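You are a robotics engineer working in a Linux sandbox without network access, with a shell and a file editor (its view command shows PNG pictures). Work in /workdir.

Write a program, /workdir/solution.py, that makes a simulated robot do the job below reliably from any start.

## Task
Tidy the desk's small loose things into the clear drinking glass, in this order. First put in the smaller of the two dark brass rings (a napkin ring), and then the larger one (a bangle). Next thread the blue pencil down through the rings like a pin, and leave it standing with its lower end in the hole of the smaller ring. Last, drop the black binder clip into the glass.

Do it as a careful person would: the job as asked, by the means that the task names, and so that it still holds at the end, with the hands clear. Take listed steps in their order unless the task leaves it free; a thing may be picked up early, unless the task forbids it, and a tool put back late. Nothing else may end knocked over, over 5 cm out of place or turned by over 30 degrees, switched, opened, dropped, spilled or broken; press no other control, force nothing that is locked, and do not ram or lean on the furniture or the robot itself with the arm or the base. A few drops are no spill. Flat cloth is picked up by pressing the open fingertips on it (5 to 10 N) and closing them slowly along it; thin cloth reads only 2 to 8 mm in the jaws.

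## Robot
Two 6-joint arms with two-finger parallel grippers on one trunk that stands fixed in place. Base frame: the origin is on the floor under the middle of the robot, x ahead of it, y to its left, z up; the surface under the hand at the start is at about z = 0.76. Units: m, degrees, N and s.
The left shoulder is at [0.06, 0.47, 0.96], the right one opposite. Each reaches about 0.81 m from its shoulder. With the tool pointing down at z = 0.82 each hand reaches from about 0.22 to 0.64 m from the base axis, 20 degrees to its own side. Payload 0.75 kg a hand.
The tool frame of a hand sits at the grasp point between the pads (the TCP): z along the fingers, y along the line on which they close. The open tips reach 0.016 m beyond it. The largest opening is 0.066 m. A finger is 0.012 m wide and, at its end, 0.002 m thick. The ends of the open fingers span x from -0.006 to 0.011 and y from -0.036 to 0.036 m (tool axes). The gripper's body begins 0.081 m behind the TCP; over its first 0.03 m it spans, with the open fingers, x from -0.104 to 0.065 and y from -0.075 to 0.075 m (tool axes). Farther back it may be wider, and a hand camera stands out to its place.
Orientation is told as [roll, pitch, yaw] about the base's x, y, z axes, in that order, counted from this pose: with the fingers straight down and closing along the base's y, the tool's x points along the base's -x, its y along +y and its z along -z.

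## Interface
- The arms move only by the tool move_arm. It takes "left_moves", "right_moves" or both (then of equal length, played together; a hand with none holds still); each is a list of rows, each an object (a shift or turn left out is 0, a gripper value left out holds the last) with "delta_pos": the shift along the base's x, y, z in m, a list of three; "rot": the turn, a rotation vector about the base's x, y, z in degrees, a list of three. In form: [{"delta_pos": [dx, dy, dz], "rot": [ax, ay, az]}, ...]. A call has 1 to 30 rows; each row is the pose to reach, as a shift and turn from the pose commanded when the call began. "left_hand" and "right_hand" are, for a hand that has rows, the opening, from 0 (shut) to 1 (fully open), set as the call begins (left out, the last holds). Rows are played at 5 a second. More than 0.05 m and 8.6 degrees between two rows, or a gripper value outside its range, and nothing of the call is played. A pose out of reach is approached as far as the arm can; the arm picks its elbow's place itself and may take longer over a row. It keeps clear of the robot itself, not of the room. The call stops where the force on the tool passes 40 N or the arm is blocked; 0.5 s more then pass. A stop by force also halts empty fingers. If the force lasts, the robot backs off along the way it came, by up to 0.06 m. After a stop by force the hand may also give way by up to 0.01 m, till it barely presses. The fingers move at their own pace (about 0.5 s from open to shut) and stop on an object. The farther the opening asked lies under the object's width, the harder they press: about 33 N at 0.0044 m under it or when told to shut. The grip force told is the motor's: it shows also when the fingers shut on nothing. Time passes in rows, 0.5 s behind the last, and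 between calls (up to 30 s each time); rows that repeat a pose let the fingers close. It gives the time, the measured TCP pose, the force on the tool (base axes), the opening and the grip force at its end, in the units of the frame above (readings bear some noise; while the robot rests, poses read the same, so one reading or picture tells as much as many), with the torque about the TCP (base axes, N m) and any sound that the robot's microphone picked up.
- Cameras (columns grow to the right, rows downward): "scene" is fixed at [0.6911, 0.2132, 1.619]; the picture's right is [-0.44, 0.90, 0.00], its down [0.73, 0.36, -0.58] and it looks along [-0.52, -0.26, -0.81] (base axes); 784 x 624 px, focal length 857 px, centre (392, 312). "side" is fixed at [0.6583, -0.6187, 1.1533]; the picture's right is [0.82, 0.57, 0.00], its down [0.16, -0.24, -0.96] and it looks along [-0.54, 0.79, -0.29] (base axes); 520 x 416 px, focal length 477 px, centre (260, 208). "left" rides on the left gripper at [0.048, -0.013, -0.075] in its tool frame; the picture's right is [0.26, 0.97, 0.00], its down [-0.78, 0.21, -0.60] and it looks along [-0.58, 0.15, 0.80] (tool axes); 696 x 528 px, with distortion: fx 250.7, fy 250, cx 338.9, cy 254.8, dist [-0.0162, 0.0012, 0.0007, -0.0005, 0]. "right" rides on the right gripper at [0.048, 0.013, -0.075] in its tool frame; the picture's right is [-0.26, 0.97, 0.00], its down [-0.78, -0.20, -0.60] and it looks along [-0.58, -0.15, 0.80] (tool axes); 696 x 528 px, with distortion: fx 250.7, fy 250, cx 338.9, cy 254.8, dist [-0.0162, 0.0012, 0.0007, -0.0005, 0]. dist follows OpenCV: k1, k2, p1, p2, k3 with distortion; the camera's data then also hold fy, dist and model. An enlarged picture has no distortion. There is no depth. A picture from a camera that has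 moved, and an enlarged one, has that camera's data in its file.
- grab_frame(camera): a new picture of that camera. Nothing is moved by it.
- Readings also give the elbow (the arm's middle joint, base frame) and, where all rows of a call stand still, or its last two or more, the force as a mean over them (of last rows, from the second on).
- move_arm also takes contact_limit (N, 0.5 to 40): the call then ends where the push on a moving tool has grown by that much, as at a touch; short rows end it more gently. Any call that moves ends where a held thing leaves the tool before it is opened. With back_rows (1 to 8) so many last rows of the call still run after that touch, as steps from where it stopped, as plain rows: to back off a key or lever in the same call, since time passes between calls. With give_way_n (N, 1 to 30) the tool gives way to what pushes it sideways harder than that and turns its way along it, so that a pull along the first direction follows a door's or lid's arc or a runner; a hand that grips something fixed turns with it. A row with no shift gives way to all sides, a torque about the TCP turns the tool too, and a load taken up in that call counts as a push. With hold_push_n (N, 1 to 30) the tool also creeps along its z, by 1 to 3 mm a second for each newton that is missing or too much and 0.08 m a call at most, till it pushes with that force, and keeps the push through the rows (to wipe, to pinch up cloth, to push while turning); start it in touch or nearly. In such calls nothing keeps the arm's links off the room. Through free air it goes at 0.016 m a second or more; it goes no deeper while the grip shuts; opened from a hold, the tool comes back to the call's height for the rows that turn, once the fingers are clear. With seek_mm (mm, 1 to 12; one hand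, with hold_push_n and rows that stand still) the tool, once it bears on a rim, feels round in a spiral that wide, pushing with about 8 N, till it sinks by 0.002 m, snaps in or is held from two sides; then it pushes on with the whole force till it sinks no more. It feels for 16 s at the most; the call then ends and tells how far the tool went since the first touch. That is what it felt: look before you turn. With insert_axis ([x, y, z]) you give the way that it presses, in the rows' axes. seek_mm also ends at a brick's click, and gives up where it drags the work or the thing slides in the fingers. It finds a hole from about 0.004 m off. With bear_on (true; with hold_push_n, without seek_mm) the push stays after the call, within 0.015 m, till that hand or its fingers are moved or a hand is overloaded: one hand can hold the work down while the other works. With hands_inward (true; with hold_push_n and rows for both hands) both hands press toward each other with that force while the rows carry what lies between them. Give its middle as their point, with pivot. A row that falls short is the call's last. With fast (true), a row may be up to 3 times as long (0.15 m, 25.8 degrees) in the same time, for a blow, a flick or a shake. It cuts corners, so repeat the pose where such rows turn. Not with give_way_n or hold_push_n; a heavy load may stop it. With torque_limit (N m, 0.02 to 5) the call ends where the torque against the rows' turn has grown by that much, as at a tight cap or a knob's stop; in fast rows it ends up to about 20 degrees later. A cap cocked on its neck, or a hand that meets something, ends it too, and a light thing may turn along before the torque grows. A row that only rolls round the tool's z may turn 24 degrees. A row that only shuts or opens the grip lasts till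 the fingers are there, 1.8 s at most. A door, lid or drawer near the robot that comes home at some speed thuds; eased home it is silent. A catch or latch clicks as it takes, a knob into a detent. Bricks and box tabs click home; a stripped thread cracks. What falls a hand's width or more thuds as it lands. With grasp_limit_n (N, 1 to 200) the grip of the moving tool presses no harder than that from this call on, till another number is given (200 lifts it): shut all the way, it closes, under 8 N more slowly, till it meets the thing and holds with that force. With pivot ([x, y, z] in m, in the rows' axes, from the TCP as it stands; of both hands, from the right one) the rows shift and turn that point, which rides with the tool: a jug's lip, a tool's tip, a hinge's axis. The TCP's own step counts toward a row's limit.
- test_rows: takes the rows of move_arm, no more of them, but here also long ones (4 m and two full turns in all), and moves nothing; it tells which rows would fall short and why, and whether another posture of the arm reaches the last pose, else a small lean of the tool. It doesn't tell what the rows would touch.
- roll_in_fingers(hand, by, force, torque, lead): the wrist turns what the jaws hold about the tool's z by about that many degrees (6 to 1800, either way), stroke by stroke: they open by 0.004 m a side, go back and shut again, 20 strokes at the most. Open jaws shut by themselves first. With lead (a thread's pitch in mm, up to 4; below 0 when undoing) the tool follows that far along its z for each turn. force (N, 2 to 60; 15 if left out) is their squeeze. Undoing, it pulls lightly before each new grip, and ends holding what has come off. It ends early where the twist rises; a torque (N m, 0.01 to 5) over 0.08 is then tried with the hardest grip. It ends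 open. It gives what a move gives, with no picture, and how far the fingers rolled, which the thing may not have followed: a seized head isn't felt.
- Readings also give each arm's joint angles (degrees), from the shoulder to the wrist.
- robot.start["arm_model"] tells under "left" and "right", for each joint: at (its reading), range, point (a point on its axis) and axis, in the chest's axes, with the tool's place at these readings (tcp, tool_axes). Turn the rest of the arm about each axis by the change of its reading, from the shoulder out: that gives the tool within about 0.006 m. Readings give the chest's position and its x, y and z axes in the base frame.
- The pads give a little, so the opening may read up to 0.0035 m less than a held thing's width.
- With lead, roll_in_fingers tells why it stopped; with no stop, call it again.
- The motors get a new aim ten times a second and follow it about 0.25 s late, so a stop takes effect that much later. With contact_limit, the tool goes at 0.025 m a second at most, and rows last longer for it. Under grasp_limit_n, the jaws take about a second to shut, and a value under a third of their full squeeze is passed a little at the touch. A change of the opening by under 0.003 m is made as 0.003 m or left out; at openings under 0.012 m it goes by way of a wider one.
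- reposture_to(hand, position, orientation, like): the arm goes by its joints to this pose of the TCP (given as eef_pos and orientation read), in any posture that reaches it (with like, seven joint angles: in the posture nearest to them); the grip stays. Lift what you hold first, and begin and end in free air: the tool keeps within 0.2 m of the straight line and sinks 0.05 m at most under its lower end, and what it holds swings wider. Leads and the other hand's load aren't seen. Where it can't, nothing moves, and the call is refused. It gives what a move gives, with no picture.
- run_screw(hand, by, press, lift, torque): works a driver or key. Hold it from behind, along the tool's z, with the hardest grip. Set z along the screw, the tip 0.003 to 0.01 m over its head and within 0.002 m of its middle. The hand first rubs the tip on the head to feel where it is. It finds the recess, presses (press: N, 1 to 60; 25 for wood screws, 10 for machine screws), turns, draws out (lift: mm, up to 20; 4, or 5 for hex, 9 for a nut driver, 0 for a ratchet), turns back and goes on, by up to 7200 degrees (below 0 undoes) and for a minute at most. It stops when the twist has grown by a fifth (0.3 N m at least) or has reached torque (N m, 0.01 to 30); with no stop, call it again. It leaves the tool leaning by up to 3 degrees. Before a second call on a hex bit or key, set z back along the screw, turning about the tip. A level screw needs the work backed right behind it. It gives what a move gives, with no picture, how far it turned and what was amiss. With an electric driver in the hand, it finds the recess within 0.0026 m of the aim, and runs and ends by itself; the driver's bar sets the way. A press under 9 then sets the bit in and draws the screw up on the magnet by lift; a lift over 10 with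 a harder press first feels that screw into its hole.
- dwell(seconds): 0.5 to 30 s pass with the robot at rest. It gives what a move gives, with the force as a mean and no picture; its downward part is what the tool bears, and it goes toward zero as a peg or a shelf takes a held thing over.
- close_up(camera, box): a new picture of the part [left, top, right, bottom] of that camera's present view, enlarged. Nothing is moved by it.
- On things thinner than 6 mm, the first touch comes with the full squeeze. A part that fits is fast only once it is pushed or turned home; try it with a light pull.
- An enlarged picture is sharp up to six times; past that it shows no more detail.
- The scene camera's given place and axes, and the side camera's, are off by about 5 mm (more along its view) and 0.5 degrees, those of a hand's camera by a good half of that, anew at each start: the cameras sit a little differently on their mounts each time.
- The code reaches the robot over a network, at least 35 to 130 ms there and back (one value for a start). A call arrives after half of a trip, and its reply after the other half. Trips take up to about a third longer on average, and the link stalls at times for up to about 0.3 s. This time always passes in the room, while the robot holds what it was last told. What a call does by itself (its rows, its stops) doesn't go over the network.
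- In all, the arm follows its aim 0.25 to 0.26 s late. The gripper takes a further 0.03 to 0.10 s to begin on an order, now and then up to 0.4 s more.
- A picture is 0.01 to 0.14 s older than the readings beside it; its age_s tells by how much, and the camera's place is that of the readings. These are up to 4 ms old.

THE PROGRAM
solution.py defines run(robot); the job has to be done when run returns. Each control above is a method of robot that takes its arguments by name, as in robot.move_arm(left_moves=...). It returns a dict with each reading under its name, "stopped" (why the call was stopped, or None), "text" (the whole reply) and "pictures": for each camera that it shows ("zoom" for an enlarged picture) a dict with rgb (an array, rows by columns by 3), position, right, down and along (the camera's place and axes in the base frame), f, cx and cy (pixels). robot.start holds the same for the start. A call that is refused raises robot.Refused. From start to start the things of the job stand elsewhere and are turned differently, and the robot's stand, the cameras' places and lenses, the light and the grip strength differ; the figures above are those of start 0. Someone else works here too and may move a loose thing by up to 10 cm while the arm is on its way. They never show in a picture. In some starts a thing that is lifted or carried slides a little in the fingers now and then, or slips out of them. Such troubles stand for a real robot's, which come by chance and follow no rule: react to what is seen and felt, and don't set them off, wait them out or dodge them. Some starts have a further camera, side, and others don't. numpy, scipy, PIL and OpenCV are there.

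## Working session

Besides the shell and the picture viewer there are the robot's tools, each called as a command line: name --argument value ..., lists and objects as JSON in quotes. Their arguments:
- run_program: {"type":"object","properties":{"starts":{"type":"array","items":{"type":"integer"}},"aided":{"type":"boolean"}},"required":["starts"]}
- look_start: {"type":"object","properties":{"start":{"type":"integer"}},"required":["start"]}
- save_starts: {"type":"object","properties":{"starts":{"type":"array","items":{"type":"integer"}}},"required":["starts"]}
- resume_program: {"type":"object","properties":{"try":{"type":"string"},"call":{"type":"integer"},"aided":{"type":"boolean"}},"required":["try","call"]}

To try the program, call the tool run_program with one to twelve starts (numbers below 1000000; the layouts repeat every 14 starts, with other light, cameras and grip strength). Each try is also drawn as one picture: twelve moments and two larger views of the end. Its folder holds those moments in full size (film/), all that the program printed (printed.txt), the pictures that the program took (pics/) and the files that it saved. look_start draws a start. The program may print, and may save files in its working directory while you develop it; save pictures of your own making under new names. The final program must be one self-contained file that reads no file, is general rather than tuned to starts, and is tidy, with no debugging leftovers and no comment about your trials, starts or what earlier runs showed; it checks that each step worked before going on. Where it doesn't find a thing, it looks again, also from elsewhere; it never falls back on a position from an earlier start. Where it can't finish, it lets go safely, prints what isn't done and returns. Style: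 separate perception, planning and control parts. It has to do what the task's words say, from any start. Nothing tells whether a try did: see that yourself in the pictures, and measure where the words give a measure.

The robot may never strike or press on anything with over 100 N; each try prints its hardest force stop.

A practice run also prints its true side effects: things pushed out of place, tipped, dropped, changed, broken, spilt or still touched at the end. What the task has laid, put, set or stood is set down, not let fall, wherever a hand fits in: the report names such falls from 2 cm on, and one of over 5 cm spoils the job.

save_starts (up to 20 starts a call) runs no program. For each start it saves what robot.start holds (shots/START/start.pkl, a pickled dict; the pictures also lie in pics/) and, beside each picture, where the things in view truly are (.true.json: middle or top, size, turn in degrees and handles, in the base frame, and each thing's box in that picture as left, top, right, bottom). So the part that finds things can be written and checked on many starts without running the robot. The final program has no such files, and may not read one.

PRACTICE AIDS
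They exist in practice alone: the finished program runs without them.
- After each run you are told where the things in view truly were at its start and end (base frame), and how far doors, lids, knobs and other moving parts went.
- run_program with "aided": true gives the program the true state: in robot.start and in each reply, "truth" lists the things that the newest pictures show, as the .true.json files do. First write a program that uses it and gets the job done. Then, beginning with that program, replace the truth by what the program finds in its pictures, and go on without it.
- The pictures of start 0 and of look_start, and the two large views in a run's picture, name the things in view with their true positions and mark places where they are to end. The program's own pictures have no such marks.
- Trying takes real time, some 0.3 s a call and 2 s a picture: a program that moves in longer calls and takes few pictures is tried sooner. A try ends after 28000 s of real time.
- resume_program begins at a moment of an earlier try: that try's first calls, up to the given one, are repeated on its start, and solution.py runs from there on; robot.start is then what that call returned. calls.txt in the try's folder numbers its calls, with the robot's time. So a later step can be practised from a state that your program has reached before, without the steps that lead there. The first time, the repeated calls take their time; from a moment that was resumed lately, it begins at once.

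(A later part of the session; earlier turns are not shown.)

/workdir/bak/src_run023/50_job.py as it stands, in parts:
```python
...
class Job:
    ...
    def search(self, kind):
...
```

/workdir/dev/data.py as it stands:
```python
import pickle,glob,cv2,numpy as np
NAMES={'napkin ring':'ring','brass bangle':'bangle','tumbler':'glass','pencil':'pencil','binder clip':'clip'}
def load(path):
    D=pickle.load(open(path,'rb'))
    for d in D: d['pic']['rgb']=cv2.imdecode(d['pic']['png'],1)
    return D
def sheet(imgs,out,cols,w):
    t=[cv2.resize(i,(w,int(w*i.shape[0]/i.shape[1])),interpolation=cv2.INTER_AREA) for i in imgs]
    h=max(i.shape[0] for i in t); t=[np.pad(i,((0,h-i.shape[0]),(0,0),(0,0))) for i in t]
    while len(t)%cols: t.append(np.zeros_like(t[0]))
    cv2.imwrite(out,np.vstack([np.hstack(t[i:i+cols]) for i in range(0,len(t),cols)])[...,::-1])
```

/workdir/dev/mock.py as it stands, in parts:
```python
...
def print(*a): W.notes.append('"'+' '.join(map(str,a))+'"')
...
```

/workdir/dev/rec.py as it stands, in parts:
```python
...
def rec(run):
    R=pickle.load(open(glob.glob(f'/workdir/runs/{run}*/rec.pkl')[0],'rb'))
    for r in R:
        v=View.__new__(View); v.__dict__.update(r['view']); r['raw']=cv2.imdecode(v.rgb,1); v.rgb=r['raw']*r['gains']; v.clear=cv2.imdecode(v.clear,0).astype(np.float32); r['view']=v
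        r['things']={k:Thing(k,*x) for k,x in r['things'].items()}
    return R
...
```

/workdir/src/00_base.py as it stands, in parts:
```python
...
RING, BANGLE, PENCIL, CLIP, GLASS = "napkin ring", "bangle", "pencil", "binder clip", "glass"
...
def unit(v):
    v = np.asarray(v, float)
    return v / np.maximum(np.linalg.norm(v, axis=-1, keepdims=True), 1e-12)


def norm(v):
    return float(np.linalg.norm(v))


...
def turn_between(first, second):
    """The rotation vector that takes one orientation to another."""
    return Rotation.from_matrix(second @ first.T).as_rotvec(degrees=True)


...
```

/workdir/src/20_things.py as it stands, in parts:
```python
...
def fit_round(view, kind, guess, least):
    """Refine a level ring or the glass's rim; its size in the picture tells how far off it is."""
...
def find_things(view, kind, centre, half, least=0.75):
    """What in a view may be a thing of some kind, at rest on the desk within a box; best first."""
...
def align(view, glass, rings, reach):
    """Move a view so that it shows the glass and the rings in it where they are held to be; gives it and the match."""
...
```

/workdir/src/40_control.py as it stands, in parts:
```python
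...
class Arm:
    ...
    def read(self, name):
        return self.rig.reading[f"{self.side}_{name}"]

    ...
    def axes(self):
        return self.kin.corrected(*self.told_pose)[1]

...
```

```bash
cd /workdir && awk '$1+0>=140 && $1+0<=218' runs/024_start23/log.txt | grep -v ' pic \|align\|travel\|viewpoint\|two_views\|joints allow\|levelling\|glance' | sed 's/  \+/ /g' | cut -c1-175; awk '$1+0>=120 && $1+0<=200' runs/024_start21/log.txt | grep 'TRUE\|feel\|low' | sed 's/  \+/ /g' | cut -c1-140
```

```text
 142.9 put_in [] -> None 
 142.9 bring [bangle] -> None 
 147.1 TRUE napkin ring [0.272, 0.085, 0.778] 25.0 0
 147.1 TRUE brass bangle [0.268, 0.087, 0.835] -81.0 35
 147.1 fit_ring [<bangle [0.2714 0.0812 0.8461] [0. 0. 1.] s0.00> [[0] [0] arr(11,)] arr(17,)] -> <bangle [0.2714 0.0832 0.8309] [-0.06 -0.58 0.81] s0.47> 
 147.1 pencil_line [] -> <pencil [0.2754 0.0812 0.7731] [ 0.07 -0.03 -1. ] s0.01> 
 147.1 inspect [bangle] -> None 
 160.2 glass [left None] -> 0.0052 
 161.5 glass [left None] -> 0.0008 
 163.0 low [0.2678 0.0912 0.889 ] F [ 9. -20. -3.] lag [-0.47 -1.45 0.49 1.26 -1.11 -1.13] slack [ 1. -1. 1. 1. -1. 1.]
 163.8 low [0.2684 0.0906 0.8876] F [ 8. -17. 0.] lag [-0.43 -1.24 0.77 1.27 -1.53 -1.2 ] slack [ 1. -1. 1. 1. -1. 0.7]
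 164.8 low [0.2687 0.09 0.8861] F [ 7. -15. -0.] lag [-0.43 -1.23 0.91 1.27 -1.44 -1. ] slack [ 1. -1. 1. 1. -1. 0.2]
 165.7 low [0.2685 0.0904 0.8849] F [ 8. -18. 0.] lag [-0.55 -1.23 0.79 1.27 -1.32 -1.05] slack [ 0.9 -1. 1. 1. -1. -0. ]
 165.7 trim [[0.2683 0.0905 0.8853]] -> None | [0.2685 0.0904 0.8849] gap 0.0000 F [ 8. -18. 0.]
 165.7 glass [left None] -> 0.0010 
 165.7 hover [left functools.partial(<bound method _wrap.<locals>.w of <<run_pa 0.0000] -> Pose([0.269 0.1049 0.8565] yaw 260 p -12 c3.0) | [0.2685 0.0904 0.8849] gap 0.0000 F
 167.0 low [0.2675 0.0927 0.8717] F [-4. 10. 2.] lag [-0.88 0.92 -0.25 1.48 -0.78 -1.44] slack [-1. 1. -1. 1. 1. -1.]
 167.9 low [0.2664 0.0922 0.8723] F [-6. 16. -1.] lag [-0.77 0.72 -0.45 1.33 -0.75 -1.37] slack [-1. 1. -1. 0.8 1. -1. ]
 168.8 low [0.267 0.0914 0.8735] F [-8. 18. -0.] lag [-0.64 0.72 -0.44 1.35 -0.83 -1.17] slack [-0.4 1. -1. 0.9 1. -0.1]
 168.8 trim [[0.2674 0.0911 0.874 ]] -> None | [0.267 0.0914 0.8735] gap 0.0000 F [-8. 18. -0.]
 169.6 low [0.2688 0.0927 0.8732] F [ 8. -19. -3.] lag [-0.43 -1.68 0.8 1.24 -1.42 -0.97] slack [ 1. -1. 1. 1. -1. 1.]
 170.5 low [0.2677 0.0955 0.8711] F [ 9. -19. -2.] lag [-0.45 -1.61 0.78 1.28 -1.46 -1.01] slack [ 1. -1. 1. 1. -1. 0.8]
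 171.4 low [0.268 0.0974 0.87 ] F [ 7. -20. -1.] lag [-0.44 -1.36 0.73 1.34 -1.29 -1.09] slack [ 1. -1. 1. 1. -1. 1.]
 172.2 low [0.2688 0.0991 0.869 ] F [ 7. -14. -0.] lag [-0.47 -1.09 0.89 1.5 -1.33 -1.02] slack [ 1. -1. 1. 1. -1. 1.]
 173.1 low [0.2691 0.1 0.8682] F [ 7. -16. 8.] lag [-0.49 -0.1 0.85 1.31 -1.35 -1.15] slack [ 0.9 -0.3 1. 1. -1. 0.4]
 173.9 low [0.2691 0.1004 0.8681] F [ 6. -15. 16.] lag [-0.41 1.13 0.73 1.26 -1.1 -1.22] slack [ 1. 0.4 1. 1. -1. 0.1]
 174.8 low [0.2689 0.1003 0.8682] F [-0. -2. -2.] lag [-0.6 -0.38 -0.14 1.36 -0.94 -1.15] slack [0. 0. 0. 0. 0. 0.]
 174.8 feel [arr(4, 3)] -> True | [0.2689 0.1003 0.8682] gap 0.0000 F [-0. -2. -2.]
 175.9 low [0.2697 0.0985 0.8832] F [ 1. 2. -9.] lag [-0.6 -1.74 0.09 1.17 -1.11 -0.74] slack [ 0. -1. -1. -0.9 1. 1. ]
 176.7 low [0.2668 0.0921 0.8859] F [-8. 17. -0.] lag [-0.63 0.52 -0.35 1.06 -0.78 -1.03] slack [-1. 1. -1. -1. 1. -1.]
 178.4 level_bangle [] -> None 
 182.1 TRUE brass bangle [0.268, 0.087, 0.835] -82.0 29
 182.1 fit_ring [<bangle [0.2668 0.084 0.8488] [0. 0. 1.] s0.00> [[0] [0] arr(11,)] arr(17,)] -> <bangle [0.266 0.086 0.834] [-0.06 -0.47 0.88] s0.64> 
 182.1 pencil_line [] -> <pencil [0.2708 0.084 0.7758] [ 0.07 -0.03 -1. ] s0.02> 
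 182.1 inspect [bangle] -> None 
 192.9 glass [left None] -> 0.0005 
 194.1 glass [left None] -> 0.0008 
 195.8 low [0.2672 0.0971 0.8892] F [ 8. -19. -2.] lag [-0.38 -1.56 0.71 1.33 -1.48 -0.79] slack [ 1. -1. 1. 1. -1. 1.]
 196.7 low [0.2695 0.0944 0.8875] F [ 9. -18. -1.] lag [-0.36 -1.44 0.43 1.13 -1.16 -0.78] slack [ 1. -1. 1. 1. -1. 1.]
 197.6 low [0.2693 0.0949 0.8876] F [ 3. -3. -6.] lag [-0.59 -1.45 0.05 1.09 -0.94 -0.97] slack [-0.1 -1. 0.1 0.8 0.6 0.2]
 198.4 low [0.2685 0.0932 0.89 ] F [ 1. -0. -6.] lag [-0.71 -1.34 0.08 1.24 -1.34 -1.05] slack [-1. -1. -0.9 0.6 0.5 -0.7]
 198.4 trim [[0.2687 0.094 0.8879]] -> None | [0.2685 0.0932 0.89 ] gap 0.0000 F [ 1. -0. -6.]
 198.4 glass [left None] -> 0.0005 
 198.4 hover [left functools.partial(<bound method _wrap.<locals>.w of <<run_pa 0.0000] -> Pose([0.2696 0.1048 0.8608] yaw 260 p -12 c2.4) | [0.2685 0.0932 0.89 ] gap 0.0000 F
 199.9 low [0.2681 0.093 0.874 ] F [ 0. -0. 5.] lag [-0.62 0.45 0.51 1.28 -1.29 -1.09] slack [-1. 1. 0.2 1. -1. -1. ]
 200.7 low [0.267 0.0949 0.8751] F [-8. 16. -2.] lag [-0.49 0.34 0. 1.29 -1.09 -0.87] slack [-0.4 1. -1. 1. 1. -0. ]
 201.6 low [0.2686 0.0937 0.8768] F [-9. 17. -1.] lag [-0.39 0.14 0.3 1.31 -1.37 -0.94] slack [ 0.5 1. -1. 1. 1. 1. ]
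 201.6 trim [[0.2682 0.094 0.8764]] -> None | [0.2686 0.0937 0.8768] gap 0.0000 F [-9. 17. -1.]
 202.5 low [0.2695 0.0956 0.8762] F [ 9. -18. -3.] lag [-0.37 -1.9 1.17 1.36 -1.63 -0.87] slack [ 1. -1. 1. 1. -1. 1.]
 203.4 low [0.2684 0.0976 0.8738] F [ 9. -19. -3.] lag [-0.34 -1.73 1.02 1.39 -1.54 -1.02] slack [ 1. -1. 1. 1. -1. 0.3]
 204.2 low [0.269 0.1005 0.8703] F [ 9. -19. -2.] lag [-0.45 -1.58 0.89 1.35 -1.47 -0.85] slack [ 1. -1. 1. 1. -1. 1.]
 205.2 low [0.2689 0.1013 0.8683] F [ 7. -18. 1.] lag [-0.31 -0.99 0.87 1.41 -1.41 -0.81] slack [ 1. -0.6 1. 1. -1. 1. ]
 206.0 low [0.269 0.1014 0.8683] F [ 5. -16. 5.] lag [-0.15 -0.67 1.26 1.46 -1.73 -0.74] slack [ 1. -0.4 1. 1. -1. 1. ]
 206.9 low [0.2691 0.1017 0.8683] F [ 4. -16. 10.] lag [-0.1 0.05 1.14 1.41 -1.45 -0.79] slack [ 1. -0.1 1. 1. -1. 1. ]
 207.7 low [0.2692 0.1023 0.8682] F [ 4. -14. 17.] lag [ 0.02 1.06 1.35 1.46 -1.74 -0.85] slack [ 1. 0.5 1. 1. -1. 1. ]
 208.6 low [0.2689 0.1021 0.8683] F [ 5. -10. -1.] lag [-0.45 -0.85 0.5 1.3 -1.28 -1.16] slack [0. 0. 0. 0. 0. 0.]
 208.6 feel [arr(4, 3)] -> True | [0.2689 0.1021 0.8683] gap 0.0000 F [ 5. -10. -1.]
 209.7 low [0.2684 0.1034 0.8828] F [-2. 2. -9.] lag [-0.45 -1.62 -0.37 1.2 -0.85 -0.94] slack [-0. -1. -1. -0.9 1. 1. ]
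 212.6 level_bangle [] -> None 
 216.3 TRUE tumbler [0.268, 0.086, 0.806] 2.0 0
 216.3 TRUE brass bangle [0.268, 0.087, 0.834] -82.0 29
 216.3 fit_ring [<bangle [0.267 0.084 0.8501] [0. 0. 1.] s0.00> [[0] [0] arr(11,)] arr(17,)] -> <bangle [0.267 0.086 0.8353] [-0.06 -0.47 0.88] s0.64> 
 216.3 pencil_line [] -> <pencil [0.271 0.084 0.7771] [ 0.03 -0.03 -1. ] s0.02> 
 216.3 inspect [bangle] -> None 
 122.4 TEXT ["right joints allow a turn about the tool's z of: [280.0, -60.0]"]
 123.8 TRUE napkin ring [0.367, -0.035, 0.778] -10.0 0
 123.8 TRUE brass bangle [0.369, -0.033, 0.845] -154.0 37
 123.8 TEXT ["right joints allow a turn about the tool's z of: [180.0, -170.0]"]
 130.3 TEXT ["right joints allow a turn about the tool's z of: [160.0, -180.0]"]
 131.8 TEXT ["right joints allow a turn about the tool's z of: [270.0, -70.0]"]
 138.5 TEXT ["right joints allow a turn about the tool's z of: [280.0, -60.0]"]
 139.9 TEXT ["right joints allow a turn about the tool's z of: [300.0, -50.0]"]
 141.3 TEXT ["right joints allow a turn about the tool's z of: [290.0, -50.0]"]
 142.4 TEXT ["right joints allow a turn about the tool's z of: [300.0, -40.0]"]
 143.8 low [ 0.371 -0.0336 0.8893] F [-11. -17. -0.] lag [ 0.02 -0.08 0.72 -0.59 -2.67 0.73] slack [-1. 1. -1. 1. -1. -1.]
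 147.1 low [ 0.3712 -0.0322 0.8898] F [3. 4. 7.] lag [ 0.1 -0.26 1.48 -0.92 -2.38 1.3 ] slack [-0.6 1. 1. 1. -1. 1. ]
 147.9 low [ 0.3732 -0.0321 0.887 ] F [-10. -16. 0.] lag [-0.12 -0.25 0.74 -0.66 -2.6 0.46] slack [-1. 1. -1. 1. -1. -1.]
 148.6 low [ 0.376 -0.031 0.886] F [-12. -17. 1.] lag [-0.19 -0.07 0.47 -0.59 -2.13 0.42] slack [-1. 1. -1. 1. 1. -1.]
 149.4 low [ 0.3796 -0.0301 0.8851] F [-13. -18. 0.] lag [-0.15 -0.1 0.68 -0.55 -2.27 0.46] slack [-1. 1. -1. 1. -0.1 -1. ]
 150.2 low [ 0.3811 -0.03 0.885 ] F [-9. -9. 8.] lag [-0.08 0.18 1.3 -0.88 -2.58 0.9 ] slack [-1. 1. 0.3 0.9 -1. -1. ]
 150.9 low [ 0.3816 -0.0296 0.885 ] F [ 0. 3. 10.] lag [-0.05 0.26 1.96 -0.98 -2.9 0.94] slack [-0.9 1. 1. 0.4 -1. 0.1]
 151.8 low [ 0.3825 -0.0292 0.885 ] F [ 7. 12. 13.] lag [ 0.02 -0.25 2.52 -0.91 -3.21 0.9 ] slack [-0.5 0.6 1. -0.2 -1. 1. ]
 152.6 low [ 0.3823 -0.0296 0.8851] F [ -7. -10. -1.] lag [ 0.16 -1.39 1.18 -1.03 -2.47 0.88] slack [0. 0. 0. 0. 0. 0.]
 152.6 feel [arr(4, 3)] -> True | [ 0.3823 -0.0296 0.8851] gap 0.0000 F [ -7. -10. -1.]
 154.3 TEXT ["right joints allow a turn about the tool's z of: [300.0, -50.0]"]
 155.9 TEXT ["right joints allow a turn about the tool's z of: [280.0, -60.0]"]
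 160.5 TRUE napkin ring [0.367, -0.035, 0.778] -11.0 0
 160.5 TRUE tumbler [0.368, -0.033, 0.806] 45.0 0
 160.5 TRUE brass bangle [0.369, -0.033, 0.845] -155.0 31
 160.5 TEXT ["right joints allow a turn about the tool's z of: [180.0, -170.0]"]
 167.0 TEXT ["right joints allow a turn about the tool's z of: [160.0, -180.0]"]
 168.4 TEXT ["right joints allow a turn about the tool's z of: [270.0, -70.0]"]
 175.1 TEXT ["right joints allow a turn about the tool's z of: [280.0, -60.0]"]
 176.5 TEXT ["right joints allow a turn about the tool's z of: [300.0, -50.0]"]
 178.9 TEXT ["right joints allow a turn about the tool's z of: [300.0, -40.0]"]
 180.4 low [ 0.3732 -0.0322 0.8898] F [-12. -16. 0.] lag [-0.04 -0.21 0.92 -0.76 -2.94 0.71] slack [-1. 1. -1. 1. -1. -1.]
 187.8 low [ 0.3813 -0.0296 0.8891] F [ -8. -10. 2.] lag [ 0.04 -0.42 1.24 -0.83 -3.02 0.7 ] slack [-1. 1. -1. 1. -1. -1.]
 188.5 low [ 0.3841 -0.0285 0.8882] F [-6. -7. 3.] lag [ 0.05 -0.07 0.92 -0.92 -2.47 0.74] slack [-1. 1. -1. 1. -1. -1.]
 189.3 low [ 0.385 -0.0288 0.8861] F [-5. -6. 6.] lag [ 0.08 0.04 1.79 -0.99 -2.76 0.78] slack [-1. 1. 1. 0.7 -1. -0.8]
 190.1 low [ 0.3853 -0.0287 0.8861] F [-8. -9. 10.] lag [ 0.01 0.32 1.9 -1.04 -3.15 0.9 ] slack [-1. 1. 1. 0.4 -1. -0.7]
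 190.8 low [ 0.3872 -0.0275 0.8863] F [-2. -1. 14.] lag [ 0.05 0.66 2.07 -1.01 -3.07 0.95] slack [-1. 1. 1. 0.1 -1. -0.5]
 191.6 low [ 0.3872 -0.0271 0.8866] F [ -7. -10. -2.] lag [ 0.23 -1.4 1.13 -0.95 -2.37 0.82] slack [0. 0. 0. 0. 0. 0.]
 191.6 feel [arr(4, 3)] -> True | [ 0.3872 -0.0271 0.8866] gap 0.0000 F [ -7. -10. -2.]
 193.5 TEXT ["right joints allow a turn about the tool's z of: [300.0, -50.0]"]
 195.1 TEXT ["right joints allow a turn about the tool's z of: [280.0, -60.0]"]
 199.5 TRUE napkin ring [0.368, -0.035, 0.778] -10.0 0
 199.5 TRUE tumbler [0.368, -0.033, 0.806] 46.0 0
 199.5 TRUE brass bangle [0.369, -0.033, 0.845] -154.0 31
 199.5 TEXT ["right joints allow a turn about the tool's z of: [180.0, -170.0]"]
```

```bash
cd /workdir && awk '$1+0>=255 && $1+0<=320' runs/024_start23/log.txt | grep -v 'align\|viewpoint\|two_views\|joints allow\|levelling\|glance' | sed 's/  \+/ /g; s/slack.*//' | cut -c1-150 | head -60
```

```text
 266.3 travel [left [0.4386 0.1841 0.8872] yaw 176 p 0 0.0280] -> None | [0.44 0.184 0.8884] gap 0.0278 F [-15. 12. 0.]
 266.3 pic 33 left call 207
 266.3 thing [left pencil] -> <pencil [0.3007 0.1964 0.764 ] [-1. 0.07 0. ] s0.85> 
 267.9 pic 34 left call 209
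 267.9 thing [left pencil] -> <pencil [0.3002 0.1967 0.764 ] [-1. 0.07 0. ] s0.84> 
 270.1 low [0.4377 0.1881 0.7989] F [ 4. -2. 5.] lag [ 0.21 0.01 1.58 -0.66 -3.15 0.44] 
 270.1 trim [[0.4374 0.1877 0.7992]] -> None | [0.4377 0.1881 0.7989] gap 0.0278 F [ 4. -2. 5.]
 271.1 low [0.4374 0.1868 0.7871] F [ 5. -3. 6.] lag [ 0.28 0.02 1.74 -0.65 -3.33 0.62] 
 272.0 low [0.4368 0.1875 0.7833] F [ 4. -3. 5.] lag [ 0.28 0.18 1.5 -0.64 -3.15 0.62] 
 272.9 low [0.4366 0.1874 0.7797] F [ 4. -3. 5.] lag [ 0.27 0.37 1.3 -0.64 -3.14 0.62] 
 273.8 low [0.4362 0.1878 0.7763] F [ 0. -1. 11.] lag [ 0.27 0.47 1.21 -0.64 -3.22 0.61] 
 274.6 low [0.4363 0.1877 0.7762] F [-19. 14. 14.] lag [ 0.27 0.91 0.84 -0.63 -3.66 0.61] 
 275.5 low [0.4363 0.1877 0.7762] F [ 6. -4. 1.] lag [ 0.2 -1.08 1.54 -0.34 -3.32 0.34] 
 275.5 feel [] -> True | [0.4363 0.1877 0.7762] gap 0.0275 F [ 6. -4. 1.]
 276.3 low [0.4362 0.1884 0.7762] F [-8. 5. -3.] lag [ 0.37 -1.08 0.95 -0.42 -3.1 0.49] 
 277.2 low [0.4378 0.1886 0.7778] F [-6. 3. -1.] lag [ 0.21 -1.08 0.96 -0.42 -3.23 0.43] 
 278.0 low [0.4393 0.1878 0.7777] F [ 1. 0. -0.] lag [-0.02 -1.08 1.34 -0.44 -3.3 0.12] 
 278.0 trim [[0.4374 0.1877 0.7774]] -> None | [0.4393 0.1878 0.7777] gap 0.0278 F [ 1. 0. -0.]
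 279.3 grip [0.0000] -> None | [0.44 0.1873 0.777 ] gap 0.0000 F [10. -7. -0.]
 281.0 grip [0.0280] -> None | [0.4402 0.1876 0.7769] gap 0.0281 F [-2. 2. -1.]
 281.0 take !! Trouble the fingers missed the pencil
 281.0 bring !! Trouble the fingers missed the pencil
 281.0 PRINT the fingers missed the pencil
 291.2 travel [left [0.3 0.42 1.06] yaw 0 p 0] -> None | [0.2995 0.4224 1.06 ] gap 0.0281 F [12. -4. 6.]
 291.2 TRUE pencil [0.334, 0.195, 0.764] 176.0 0
 291.2 pic 35 scene call 226
 291.2 pencil_line [] -> <pencil [0.2708 0.0842 0.7758] [ 0.07 -0.03 -1. ] s0.02> 
 291.2 pick [pencil] -> Pick(left G(pencil p20 r0 b0.14) yaw 177 c2.9 relay None) 
 302.2 travel [left [0.4257 0.1862 0.8824] yaw 177 p 20 0.0280] -> None | [0.4262 0.1857 0.8824] gap 0.0281 F [-19. 14. -1.]
 302.2 pic 36 left call 230
 302.2 thing [left pencil] -> <pencil [0.2393 0.1992 0.764 ] [-1. 0.06 0. ] s0.81> 
 303.9 pic 37 left call 232
 303.9 thing [left pencil] -> <pencil [0.2377 0.1995 0.764 ] [-1. 0.06 0. ] s0.78> 
 307.7 trim [[0.3802 0.1908 0.8011]] -> None | [0.3794 0.1922 0.8012] gap 0.0281 F [-2. 1. -7.]
 308.8 low [0.3809 0.1921 0.7884] F [-15. 8. 4.] lag [ 0.15 -0.24 1.16 -0.82 -3.14 0.57] 
 309.6 low [0.3817 0.1913 0.7844] F [-10. 8. 4.] lag [ 0.15 -0.28 1.32 -0.86 -3.03 0.68] 
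 310.5 low [0.3813 0.1918 0.7807] F [-5. 3. 5.] lag [ 0.16 -0.34 1.69 -0.8 -3.25 0.69] 
 311.3 low [0.382 0.1913 0.7782] F [ 0. -1. 9.] lag [ 0.16 -0.09 1.9 -0.83 -3.24 0.7 ] 
 312.2 low [0.3821 0.1914 0.7782] F [ 8. -5. 15.] lag [ 0.16 0.33 2.07 -0.88 -3.78 0.71] 
 313.1 low [0.382 0.1912 0.7783] F [-2. 2. -1.] lag [ 0.12 -1.35 1.46 -0.71 -3.03 0.65] 
 313.1 feel [] -> True | [0.382 0.1912 0.7783] gap 0.0281 F [-2. 2. -1.]
 314.0 low [0.3809 0.191 0.7787] F [-6. 5. -4.] lag [-0.03 -1.36 1. -0.7 -2.48 0.9 ] 
 314.9 low [0.3788 0.19 0.7794] F [-9. 7. -3.] lag [ 0.21 -1.37 0.97 -0.93 -2.51 0.83] 
 315.8 low [0.3792 0.1901 0.7796] F [-5. 4. -2.] lag [ 0.59 -1.37 0.91 -0.81 -2.75 1.1 ] 
 315.8 trim [[0.3802 0.1908 0.7795]] -> None | [0.3792 0.1901 0.7796] gap 0.0281 F [-5. 4. -2.]
 317.0 grip [0.0000] -> None | [0.38 0.1904 0.78 ] gap 0.0061 F [-5. 2. 0.]
 318.3 take [Pick(left G(pencil p20 r0 b0.14) yaw 177 c2.9 relay None)] -> None | [0.38 0.1913 0.811 ] gap 0.0061 F [-2. 0. -9.]
 318.3 release [left G(pencil p20 r0 b0.14)] -> Pose([0.2609 0.1043 0.9176] yaw 90 p -72 c1.3) 
```

```bash
cd /workdir && cat dev/env.py; cat > dev/t18.py <<'EOF'
# hover views: old rim fit against align with rings
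exec(open('/workdir/dev/rec.py').read().split("if __name__")[0])
import re
def hovers(run):
    out=[];last=None;inside=set()
    for l in open(f'/workdir/runs/{run}/log.txt'):
        m=re.search(r' pic (\d+) ',l)
        if m: last=int(m.group(1))
        if ' glass [' in l: out.append((last,'clip' if 'binder' in l else 'ring' if 'napkin' in l else 'bangle' if 'bangle' in l else 'none'))
    return out
if __name__=='__main__':
  for run in sys.argv[2:]:
    R=rec(run); ims=[]
    for i,what in hovers(run):
        if what not in sys.argv[1]: continue
        r=R[i]; v=r['view']; g=r['things'][GLASS]
        rings=[r['things'][k] for k in {'ring':(),'bangle':(RING,)}.get(what,(RING,BANGLE))]
        old=find_things(v,GLASS,g.point,(0.025,0.025),0.4)[:1]
        t0=time.time(); v2,m=align(v,g,rings,0.025); dt=time.time()-t0
        p=v.position+v.axes@v2.axes.T@(g.point-v2.position)
        f=fit_round(v,GLASS,p,0.4)
        T=np.array([*r['truth']['tumbler'][0][:2],0.851])
        ray=g.point-v.position; el=np.degrees(np.arcsin(-unit(ray)[2]))
        print(run[-2:],i,what,f'el {el:.0f} d {norm(ray):.3f} old',*( [f'{old[0].score:.2f}',(1000*(old[0].point-T)).round(0)] if old else ['-']),f'| al {m:.2f}',(1000*(p-T)).round(0),turn_between(v.axes,v2.axes).round(0)[:2],f'| rim {f.score:.2f}',(1000*(f.point-T)).round(0))
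EOF
python dev/t18.py clip 024_start2{1,2,3,4,5,6} 2>&1 | awk 'NR%1==0' | cut -c1-150
```

```text
import sys,glob,time; sys.path.insert(0,'/workdir/dev')
from data import *
for _f in sorted(glob.glob('/workdir/src/[0-4]*.py')): exec(compile(open(_f).read(),_f,'exec'))
np.set_printoptions(precision=4,suppress=True,linewidth=200)
def shotset(s):
    d=pickle.load(open(f'/workdir/shots/{s}/start.pkl','rb')); return d
def axes_of(d,side): return Rotation.from_euler('xyz',d[side+'_orientation'],degrees=True).as_matrix()@TOOL_DOWN
KIND={'napkin ring':RING,'brass bangle':BANGLE,'tumbler':GLASS,'pencil':PENCIL,'binder clip':CLIP}
def true_thing(t):
    k=KIND[t['name']]; c=np.array(t['centre'])
    if k==PENCIL: w=heading(t['yaw']); return Thing(k,c+w*0.086,w)
    if k==CLIP: w=heading(t['yaw']+90); return Thing(k,at_height(c-w*0.0155,REST_Z[k]),w)
    return Thing(k,at_height(c,REST_Z[k]))
def views_of(path):
    """calibrated views of a collection run"""
    D=load(path); gains={d['cam']:white_balance(d['pic']['rgb']) for d in D if d['tag']=='start'}
    mount={}
    for side in('left','right'):
        mount[side]=fit_mount([Shot(side,View(d['pic'],gains[side]),d['tcp'],d['axes'],d['gap']) for d in D if d['cam']==side and d['tag'] in('start','near','far')])
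    for d in D:
        v=View(d['pic'],gains[d['cam']])
        if d['cam'] in mount: v=v.moved(d['axes']@mount[d['cam']]); hide_fingers(v,d['tcp'],d['axes'],d['gap'])
        d['view']=v; d['true']={KIND[t['name']]:true_thing(t) for t in d['truth'] or [] if t['name'] in KIND}
    return D
class FakeRobot:
    def __init__(s,start): s.start=start
def offline(s):
    """rig, eyes and room from a collection run"""
    D=load(f'/workdir/runs/012_start{s}/data.pkl'); st=shotset(s%20)
    st['pictures']={d['cam']:d['pic'] for d in D if d['tag']=='start'}
    rig=Rig(FakeRobot(st)); eyes=Eyes(rig)
    shots=[Shot(d['cam'],View(d['pic'],eyes.gains[d['cam']]),d['pic']['position'] if d['tcp'] is None else d['tcp'],d['axes'],d['gap']) for d in D if d['tag'] in('start','near','far') and d['cam']!='side']
    eyes.first=shots[:3]
    things=eyes.calibrate(shots); room=Room([eyes.corrected(x) for x in shots],things)
    T={}
    for d in D[:10]:
        for t in d['truth'] or []: T[t['name']+(str(t['centre']) if t['name']=='lid' else '')]=t
    return rig,eyes,room,T
21 53 clip el 23 d 0.199 old 0.34 [-18. -25.  -1.] | al 0.32 [ 1. -5. -4.] [-0.  2.] | rim 0.52 [ 1. -5. -4.]
21 55 clip el 23 d 0.199 old 0.46 [ 0. -6. -4.] | al 0.31 [ 2. -5. -6.] [1. 2.] | rim 0.47 [  9.  -2. -11.]
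21 56 clip el 28 d 0.169 old 0.46 [-1. -5.  0.] | al 0.28 [-1. -5. -0.] [-2.  0.] | rim 0.46 [-1. -5.  1.]
21 57 clip el 31 d 0.124 old 0.46 [-0. -5.  2.] | al 0.26 [-1. -5.  1.] [-0.  0.] | rim 0.48 [-2. -5.  2.]
22 66 clip el 32 d 0.201 old 0.43 [ -4.   6. -11.] | al 0.26 [  3.   4. -13.] [-0. -1.] | rim 0.39 [  1.  -4. -18.]
22 67 clip el 30 d 0.164 old 0.37 [-9.  8. -3.] | al 0.32 [  0.   0. -14.] [-1. -0.] | rim 0.48 [ -6.   6. -10.]
22 69 clip el 32 d 0.197 old 0.38 [ -5.   5. -12.] | al 0.33 [ -5.   4. -12.] [-2.  2.] | rim 0.47 [ -5.   6. -13.]
22 71 clip el 32 d 0.198 old 0.36 [ -5.   5. -12.] | al 0.32 [ -5.   3. -13.] [-2.  2.] | rim 0.44 [ -6.   5. -14.]
22 73 clip el 32 d 0.200 old 0.34 [ -6.   5. -10.] | al 0.33 [ -5.   4. -12.] [-2.  2.] | rim 0.46 [ -5.   5. -14.]
22 76 clip el 31 d 0.197 old 0.40 [ -5.   8. -11.] | al 0.34 [ -6.   4. -12.] [-2.  2.] | rim 0.46 [ -5.   6. -13.]
22 78 clip el 31 d 0.197 old 0.37 [ -5.   3. -12.] | al 0.35 [ -6.   4. -12.] [-2.  2.] | rim 0.46 [ -6.   7. -12.]
22 80 clip el 31 d 0.199 old 0.36 [ -5.   4. -13.] | al 0.34 [ -5.   5. -12.] [-2.  2.] | rim 0.47 [ -5.   6. -13.]
22 82 clip el 31 d 0.198 old 0.37 [ -5.   4. -11.] | al 0.35 [ -5.   5. -11.] [-2.  2.] | rim 0.45 [ -5.   7. -12.]
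22 87 clip el 31 d 0.201 old 0.35 [ -5.   3. -13.] | al 0.32 [  0.   8. -12.] [-2. -2.] | rim 0.37 [ -0.  -4. -17.]
22 89 clip el 31 d 0.197 old 0.35 [ -5.   4. -13.] | al 0.33 [ -5.   6. -12.] [-2.  2.] | rim 0.48 [ -6.   7. -12.]
22 91 clip el 31 d 0.199 old 0.35 [ -5.   4. -12.] | al 0.34 [ -5.   6. -12.] [-2.  1.] | rim 0.46 [ -5.   6. -13.]
22 93 clip el 31 d 0.199 old 0.36 [ -5.   4. -13.] | al 0.34 [ -5.   7. -11.] [-3.  1.] | rim 0.45 [ -5.   6. -13.]
22 96 clip el 32 d 0.198 old 0.38 [ -5.   7. -10.] | al 0.34 [ -5.   4. -12.] [-2.  2.] | rim 0.45 [ -5.   7. -13.]
22 98 clip el 31 d 0.197 old 0.34 [ -6.   5. -11.] | al 0.34 [ -5.   4. -12.] [-2.  2.] | rim 0.47 [ -5.   6. -13.]
22 100 clip el 31 d 0.198 old 0.37 [ -5.   3. -12.] | al 0.35 [ -5.   4. -12.] [-2.  2.] | rim 0.45 [ -5.   7. -12.]
22 102 clip el 31 d 0.197 old 0.36 [ -6.   3. -13.] | al 0.34 [ -5.   4. -12.] [-2.  2.] | rim 0.46 [ -6.   7. -12.]
22 107 clip el 39 d 0.199 old 0.45 [-3. 10. -5.] | al 0.32 [-0.  9. -4.] [0. 1.] | rim 0.46 [-3. 10. -5.]
22 108 clip el 36 d 0.156 old 0.47 [-4.  3. -7.] | al 0.31 [-3.  5. -3.] [-2.  2.] | rim 0.48 [-4.  3. -7.]
22 109 clip el 30 d 0.112 old 0.46 [-5.  0. -5.] | al 0.31 [-2. -1. -6.] [-2.  1.] | rim 0.47 [-5.  1. -5.]
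23 53 clip el 21 d 0.201 old 0.37 [-5. 16. -0.] | al 0.31 [-12.   6.   9.] [-1. -0.] | rim 0.59 [-5. -5. 13.]
23 55 clip el 21 d 0.200 old 0.38 [-2. 10.  2.] | al 0.31 [-12.   6.   9.] [-1. -0.] | rim 0.56 [-17.  15.   7.]
23 57 clip el 22 d 0.199 old - | al 0.29 [-13.   8.   8.] [-1. -0.] | rim 0.56 [-6. -4. 13.]
23 59 clip el 22 d 0.198 old - | al 0.30 [-13.   8.   8.] [-1. -0.] | rim 0.55 [-15.  13.   7.]
23 62 clip el 23 d 0.199 old 0.55 [-17.  17.   6.] | al 0.33 [-11.   6.   7.] [-2. -2.] | rim 0.59 [-6. -3. 12.]
23 63 clip el 23 d 0.165 old 0.69 [-7.  9. -1.] | al 0.34 [-7.  2.  3.] [ 0. -1.] | rim 0.66 [-7.  2.  3.]
23 64 clip el 23 d 0.203 old 0.62 [-13.   8.   6.] | al 0.36 [-11.   6.   6.] [-2. -2.] | rim 0.62 [-12.   7.   6.]
23 65 clip el 22 d 0.166 old 0.65 [-7. 10. -1.] | al 0.36 [-8.  3.  3.] [-1. -2.] | rim 0.64 [-7. 10. -1.]
23 66 clip el 29 d 0.125 old 0.66 [-5.  3.  2.] | al 0.30 [-5.  3.  2.] [-0. -0.] | rim 0.66 [-5.  3.  3.]
23 67 clip el 28 d 0.123 old 0.62 [-6.  3.  3.] | al 0.32 [-6.  3.  2.] [-2. -0.] | rim 0.62 [-6.  3.  3.]
24 53 clip el 23 d 0.196 old 0.50 [-4. -2.  1.] | al 0.26 [-5. -7. -2.] [1. 1.] | rim 0.51 [ -6. -10.  -3.]
24 54 clip el 26 d 0.163 old 0.70 [-4. -7. -2.] | al 0.36 [-4. -6. -1.] [1. 0.] | rim 0.71 [-4. -7. -2.]
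24 55 clip el 33 d 0.118 old 0.69 [ -2. -10.  -2.] | al 0.35 [-3. -8. -2.] [-0.  2.] | rim 0.69 [ -2. -10.  -2.]
25 53 clip el 58 d 0.194 old 0.67 [-4.  2. -6.] | al 0.45 [-4.  1. -6.] [-3.  1.] | rim 0.67 [-4.  2. -6.]
25 54 clip el 66 d 0.186 old 0.68 [-3.  3. -7.] | al 0.46 [-3.  2. -8.] [-3.  2.] | rim 0.70 [-3.  3. -7.]
25 55 clip el 81 d 0.161 old 0.60 [-2.  2. -9.] | al 0.15 [-1.  2. -9.] [1. 0.] | rim 0.60 [ -1.   2. -11.]
26 52 clip el 22 d 0.201 old 0.34 [-19.  22.   7.] | al 0.26 [ 21. -10.   6.] [-1.  1.] | rim 0.36 [  8. -10.  10.]
26 54 clip el 22 d 0.202 old 0.33 [ -4. -11.   8.] | al 0.28 [ 21. -10.   5.] [-0.  2.] | rim 0.37 [24. -7.  0.]
26 56 clip el 22 d 0.203 old 0.30 [-3. -9. -6.] | al 0.27 [ 18. -10.   6.] [-1.  2.] | rim 0.38 [ 18. -10.   6.]
26 58 clip el 22 d 0.203 old 0.34 [-18.  -8.   2.] | al 0.26 [ 21. -11.   6.] [-1.  1.] | rim 0.35 [ 31. -11.   2.]
26 61 clip el 22 d 0.203 old 0.34 [ 2. -8.  7.] | al 0.28 [ 21. -11.   5.] [-1.  2.] | rim 0.39 [ 20. -11.   5.]
26 63 clip el 23 d 0.202 old 0.33 [-12.  -8.  -1.] | al 0.28 [ 19. -11.   5.] [-0.  2.] | rim 0.38 [24. -7. -0.]
26 65 clip el 22 d 0.202 old 0.32 [-16.  23.   5.] | al 0.26 [ 21. -10.   6.] [-1.  1.] | rim 0.39 [  9. -11.   9.]
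26 67 clip el 22 d 0.202 old 0.30 [-4. -8. -6.] | al 0.25 [ 21. -10.   6.] [-1.  1.] | rim 0.34 [ 29. -11.   3.]
26 72 clip el 22 d 0.201 old 0.31 [ 0. -8. -8.] | al 0.26 [ 23. -10.   6.] [-2.  1.] | rim 0.38 [ 26. -10.   3.]
26 74 clip el 22 d 0.202 old 0.33 [  8. -11.   3.] | al 0.26 [ 22. -10.   6.] [-2.  1.] | rim 0.37 [ 32. -11.   2.]
26 76 clip el 22 d 0.202 old 0.33 [-23.  20.   8.] | al 0.29 [ 21. -11.   5.] [-1.  1.] | rim 0.40 [ 29. -11.   2.]
26 78 clip el 22 d 0.201 old 0.32 [-10.  -8.  -2.] | al 0.26 [ 21. -10.   6.] [-1.  2.] | rim 0.37 [ 17. -10.   5.]
26 81 clip el 22 d 0.202 old 0.32 [-14.  -8.   0.] | al 0.26 [ 21. -11.   6.] [-1.  1.] | rim 0.36 [ 21. -11.   5.]
26 83 clip el 22 d 0.203 old 0.33 [-10.  -8.  -3.] | al 0.28 [ 20. -11.   5.] [-2.  3.] | rim 0.39 [ 10. -10.   9.]
26 85 clip el 22 d 0.202 old 0.29 [ -7. -11.   8.] | al 0.26 [ 21. -10.   6.] [-1.  1.] | rim 0.37 [ 33. -10.   1.]
26 87 clip el 23 d 0.202 old 0.33 [-4. -8. -5.] | al 0.30 [ 18. -10.   5.] [-1.  3.] | rim 0.35 [  8. -10.   9.]
26 92 clip el 22 d 0.201 old 0.34 [-14.  25.   4.] | al 0.25 [ 23. -10.   6.] [-1.  1.] | rim 0.33 [ 35. -11.   1.]
26 94 clip el 22 d 0.203 old 0.34 [-4. -8. -5.] | al 0.25 [ 22. -10.   5.] [-1.  2.] | rim 0.34 [ 21. -10.   5.]
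26 96 clip el 22 d 0.203 old 0.35 [-3. -8. -6.] | al 0.26 [ 19. -10.   6.] [-0.  2.] | rim 0.36 [ 23. -11.   4.]
26 98 clip el 22 d 0.203 old 0.34 [-2. -8. -7.] | al 0.27 [ 21. -11.   6.] [-1.  1.] | rim 0.36 [ 16. -10.   6.]
26 101 clip el 23 d 0.201 old 0.33 [-20.  22.   7.] | al 0.27 [ 18. -10.   6.] [-1.  2.] | rim 0.38 [ 24. -10.   4.]
26 103 clip el 22 d 0.201 old 0.32 [-15.  -8.  -0.] | al 0.26 [19. -9.  6.] [-1.  2.] | rim 0.36 [ 24. -10.   4.]
26 105 clip el 22 d 0.202 old 0.32 [-23.  18.   9.] | al 0.26 [ 20. -10.   5.] [-1.  2.] | rim 0.39 [ 21. -10.   4.]
26 107 clip el 22 d 0.202 old 0.33 [-3. -8. -6.] | al 0.27 [ 20. -10.   6.] [-0.  2.] | rim 0.37 [  8. -10.  10.]
26 112 clip el 58 d 0.203 old 0.57 [15. -9.  0.] | al 0.47 [ 12. -10.   2.] [-2.  2.] | rim 0.58 [ 11. -10.   4.]
26 113 clip el 65 d 0.188 old 0.63 [15. -7. -4.] | al 0.47 [15. -6. -4.] [1. 2.] | rim 0.64 [15. -6. -5.]
26 114 clip el 80 d 0.166 old 0.56 [11. -7. -5.] | al 0.14 [11. -7. -3.] [ 0. -1.] | rim 0.56 [11. -6. -4.]
26 115 clip el 80 d 0.166 old 0.58 [10. -7. -3.] | al 0.15 [11. -7. -3.] [-0. -0.] | rim 0.57 [10. -6. -2.]
```

```bash
cd /workdir && awk '$1+0>=575' runs/024_start22/log.txt | grep -v 'joints allow\| low ' | sed 's/  \+/ /g' | cut -c1-200 | tail -32; python dev/rec.py 024_start22 109 110 111
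```

```text
 585.1 TRUE binder clip [0.452, 0.138, 0.924] -173.0 85
 585.1 pic 108 left call 468
 585.1 glass [left <binder [0.4451 0.1385 0.9027] [ 0.04 -0.17 0.98] s0.00>] -> 0.0074 
 588.7 trim [[0.4477 0.1098 0.8785]] -> None | [0.4488 0.1094 0.8789] gap 0.0311 F [-14. 6. 2.]
 588.7 TRUE binder clip [0.458, 0.102, 0.89] -173.0 85
 588.7 pic 109 left call 473
 588.7 glass [left <binder [0.4502 0.1015 0.8675] [ 0.03 -0.17 0.99] s0.00>] -> 0.0028 
 588.7 hover [left functools.partial(<bound method _wrap.<locals>.w of <<run_pa] -> Pose([0.4464 0.1073 0.8646] yaw 280 p 42 c0.9) | [0.4488 0.1094 0.8789] gap 0.0311 F [-14. 6. 2.]
 590.6 trim [[0.4464 0.1073 0.8711]] -> None | [0.4466 0.1071 0.871 ] gap 0.0311 F [ 3. -1. 6.]
 591.6 trim [[0.4464 0.1073 0.8646]] -> None | [0.4469 0.1069 0.8642] gap 0.0311 F [3. 0. 6.]
 592.8 grip [0.0390] -> None | [0.4466 0.1078 0.8636] gap 0.0391 F [-1. 2. 4.]
 595.3 put_in [] -> None 
 595.3 bring [binder clip] -> None 
 600.3 travel [left [0.3 0.42 1.06] yaw 0 p 0] -> None | [0.302 0.4194 1.0619] gap 0.0391 F [12. -3. 4.]
 600.3 TRUE binder clip [0.464, 0.098, 0.851] -160.0 82
 600.3 pic 110 scene call 482
 600.3 glance [] -> None 
 600.3 viewpoint [left []] -> Pose([0.2968 0.0242 0.9453] yaw 30 p 16 c1.7) 
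 606.0 travel [left [0.2968 0.0242 0.9453] yaw 30 p 16 0.0660] -> None | [0.2965 0.0223 0.9477] gap 0.0659 F [ 1. -3. 6.]
 606.0 pic 111 scene call 485
 606.0 align 0.51 shift [6.6 0.2 5.2] tilt [ 0.3 1.3 -0. ] grain 0.34
 606.0 pic 112 left call 486
 606.0 align 0.39 shift [10.6 -7.4 2.2] tilt [1.1 2.5 0. ] grain 0.47
 606.0 two_views [left [napkin ring] 0.1000] -> [view view] | [0.2965 0.0223 0.9477] gap 0.0659 F [ 1. -3. 6.]
 606.0 fit_upright_pencil [<pencil [0.4478 0.0994 0.7672] [-0. -0. -1.] s0.00> 0.0200] -> <pencil [0.455 0.1041 0.7713] [ 0.4 0.2 -0.9] s2.00> 
 606.0 fit_upright_pencil [<pencil [0.455 0.1041 0.7713] [ 0.4 0.2 -0.9] s2.00> 0.0080] -> <pencil [0.4549 0.1045 0.7714] [ 0.4 0.2 -0.9] s2.00> 
 606.0 fit_dark_lump [binder clip [0.4478 0.0994 0.7672]] -> <binder [0.4478 0.0934 0.8332] [0. 0. 1.] s0.55> 
 606.0 fit_ring [<bangle [0.4478 0.0994 0.8462] [0. 0. 1.] s0.00> [[0] [0] arr(11,)] arr(17,)] -> <bangle [0.447 0.0994 0.8334] [ 0.06 -0.31 0.95] s0.37> 
 606.0 pencil_line [] -> <pencil [0.447 0.1022 0.7704] [-0. -0. -1.] s0.02> 
 606.0 inspect [binder clip] -> None 
 612.0 travel [left [0.3 0.42 1.06] yaw 0 p 0] -> None | [0.2989 0.4195 1.0626] gap 0.0659 F [12. -4. 4.]
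 612.0 END [<glass [0.4478 0.0994 0.8462] [0. 0. 1.] s0.76> <napkin [0.447 0.1022 0.7704] [-0.02 -0.05 1. ] s0.54> <bangle [0.447 0.0994 0.8334] [ 0.06 -0.31 0.95] s0.37> <pencil [0.4549 0.1045 0.7714
```

View /workdir/v/a.png

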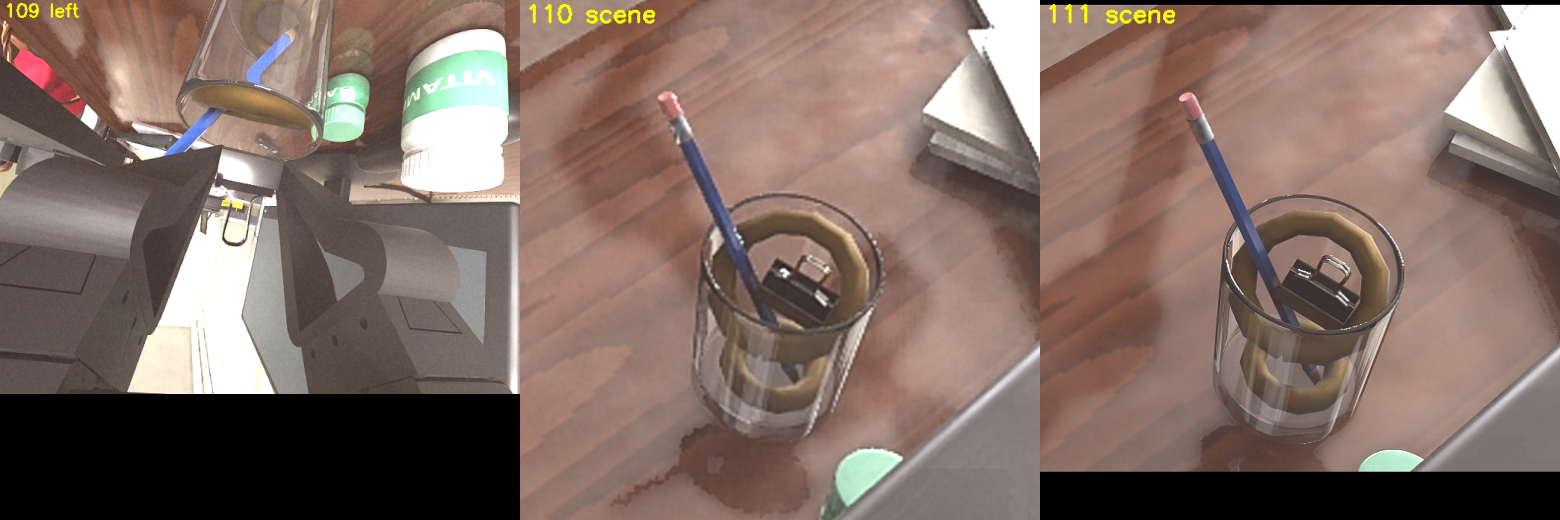

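```bash
cd /workdir && cat > dev/dist.py <<'EOF'
import re,sys,glob,numpy as np,ast
for f in sorted(sum([glob.glob(f'/workdir/runs/{p}*/log.txt') for p in sys.argv[1:]],[])):
    first={};last={};taken=set();out=[]
    for l in open(f):
        m=re.match(r'\s*([\d.]+)?\s+TRUE (.*?) (\[.*?\]) (\S+) (\S+)',l)
        if m:
            n=m.group(2);p=np.array(ast.literal_eval(m.group(3)))
            first.setdefault(n,(p,m.group(4)))
            if n not in taken and (p[2]<0.77 or n=='tumbler'): last[n]=(p,m.group(4),m.group(1))
        m=re.search(r'take \[Pick\(\w+ G\((\w+)',l)
        if m: taken.add({'napkin':'napkin ring','bangle':'brass bangle','pencil':'pencil','binder':'binder clip'}[m.group(1)])
    for n in last:
        d=np.linalg.norm((last[n][0]-first[n][0])[:2])
        if d>0.01: out.append(f"{n} {d:.3f} to {last[n][0][:2]} yaw {first[n][1]}->{last[n][1]} t{last[n][2]} glassdist {np.linalg.norm((first[n][0]-first['tumbler'][0])[:2]):.3f}->{np.linalg.norm((last[n][0]-last['tumbler'][0])[:2]):.3f}")
    print(f.split('/')[-2],out)
EOF
python dev/dist.py 01[6-9] 02
```

```text
020_start0 []
020_start1 ['tumbler 0.083 to [0.299 0.113] yaw 72.0->74.0 t34.5 glassdist 0.000->0.000']
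021_start0 ['binder clip 0.086 to [ 0.404 -0.099] yaw 14.0->3.0 t282.7 glassdist 0.118->0.105']
021_start4 ['pencil 0.099 to [0.407 0.205] yaw 174.0->173.0 t129.4 glassdist 0.072->0.130']
022_start0 ['pencil 0.085 to [0.166 0.225] yaw 73.0->50.0 t201.8 glassdist 0.233->0.315']
022_start4 []
023_start0 ['pencil 0.290 to [ 0.334 -0.092] yaw 73.0->149.0 t191.5 glassdist 0.233->0.112']
023_start2 []
023_start3 ['binder clip 0.104 to [ 0.482 -0.084] yaw -166.0->67.0 t352.1 glassdist 0.148->0.177']
023_start4 []
023_start5 ['binder clip 0.077 to [ 0.501 -0.144] yaw 87.0->-179.0 t239.2 glassdist 0.107->0.161']
023_start6 ['pencil 0.052 to [0.298 0.248] yaw -82.0->-57.0 t281.9 glassdist 0.173->0.167']
024_start21 []
024_start22 []
024_start23 ['pencil 0.059 to [0.334 0.195] yaw 176.0->176.0 t291.2 glassdist 0.164->0.127']
024_start24 []
024_start25 []
024_start26 []
```

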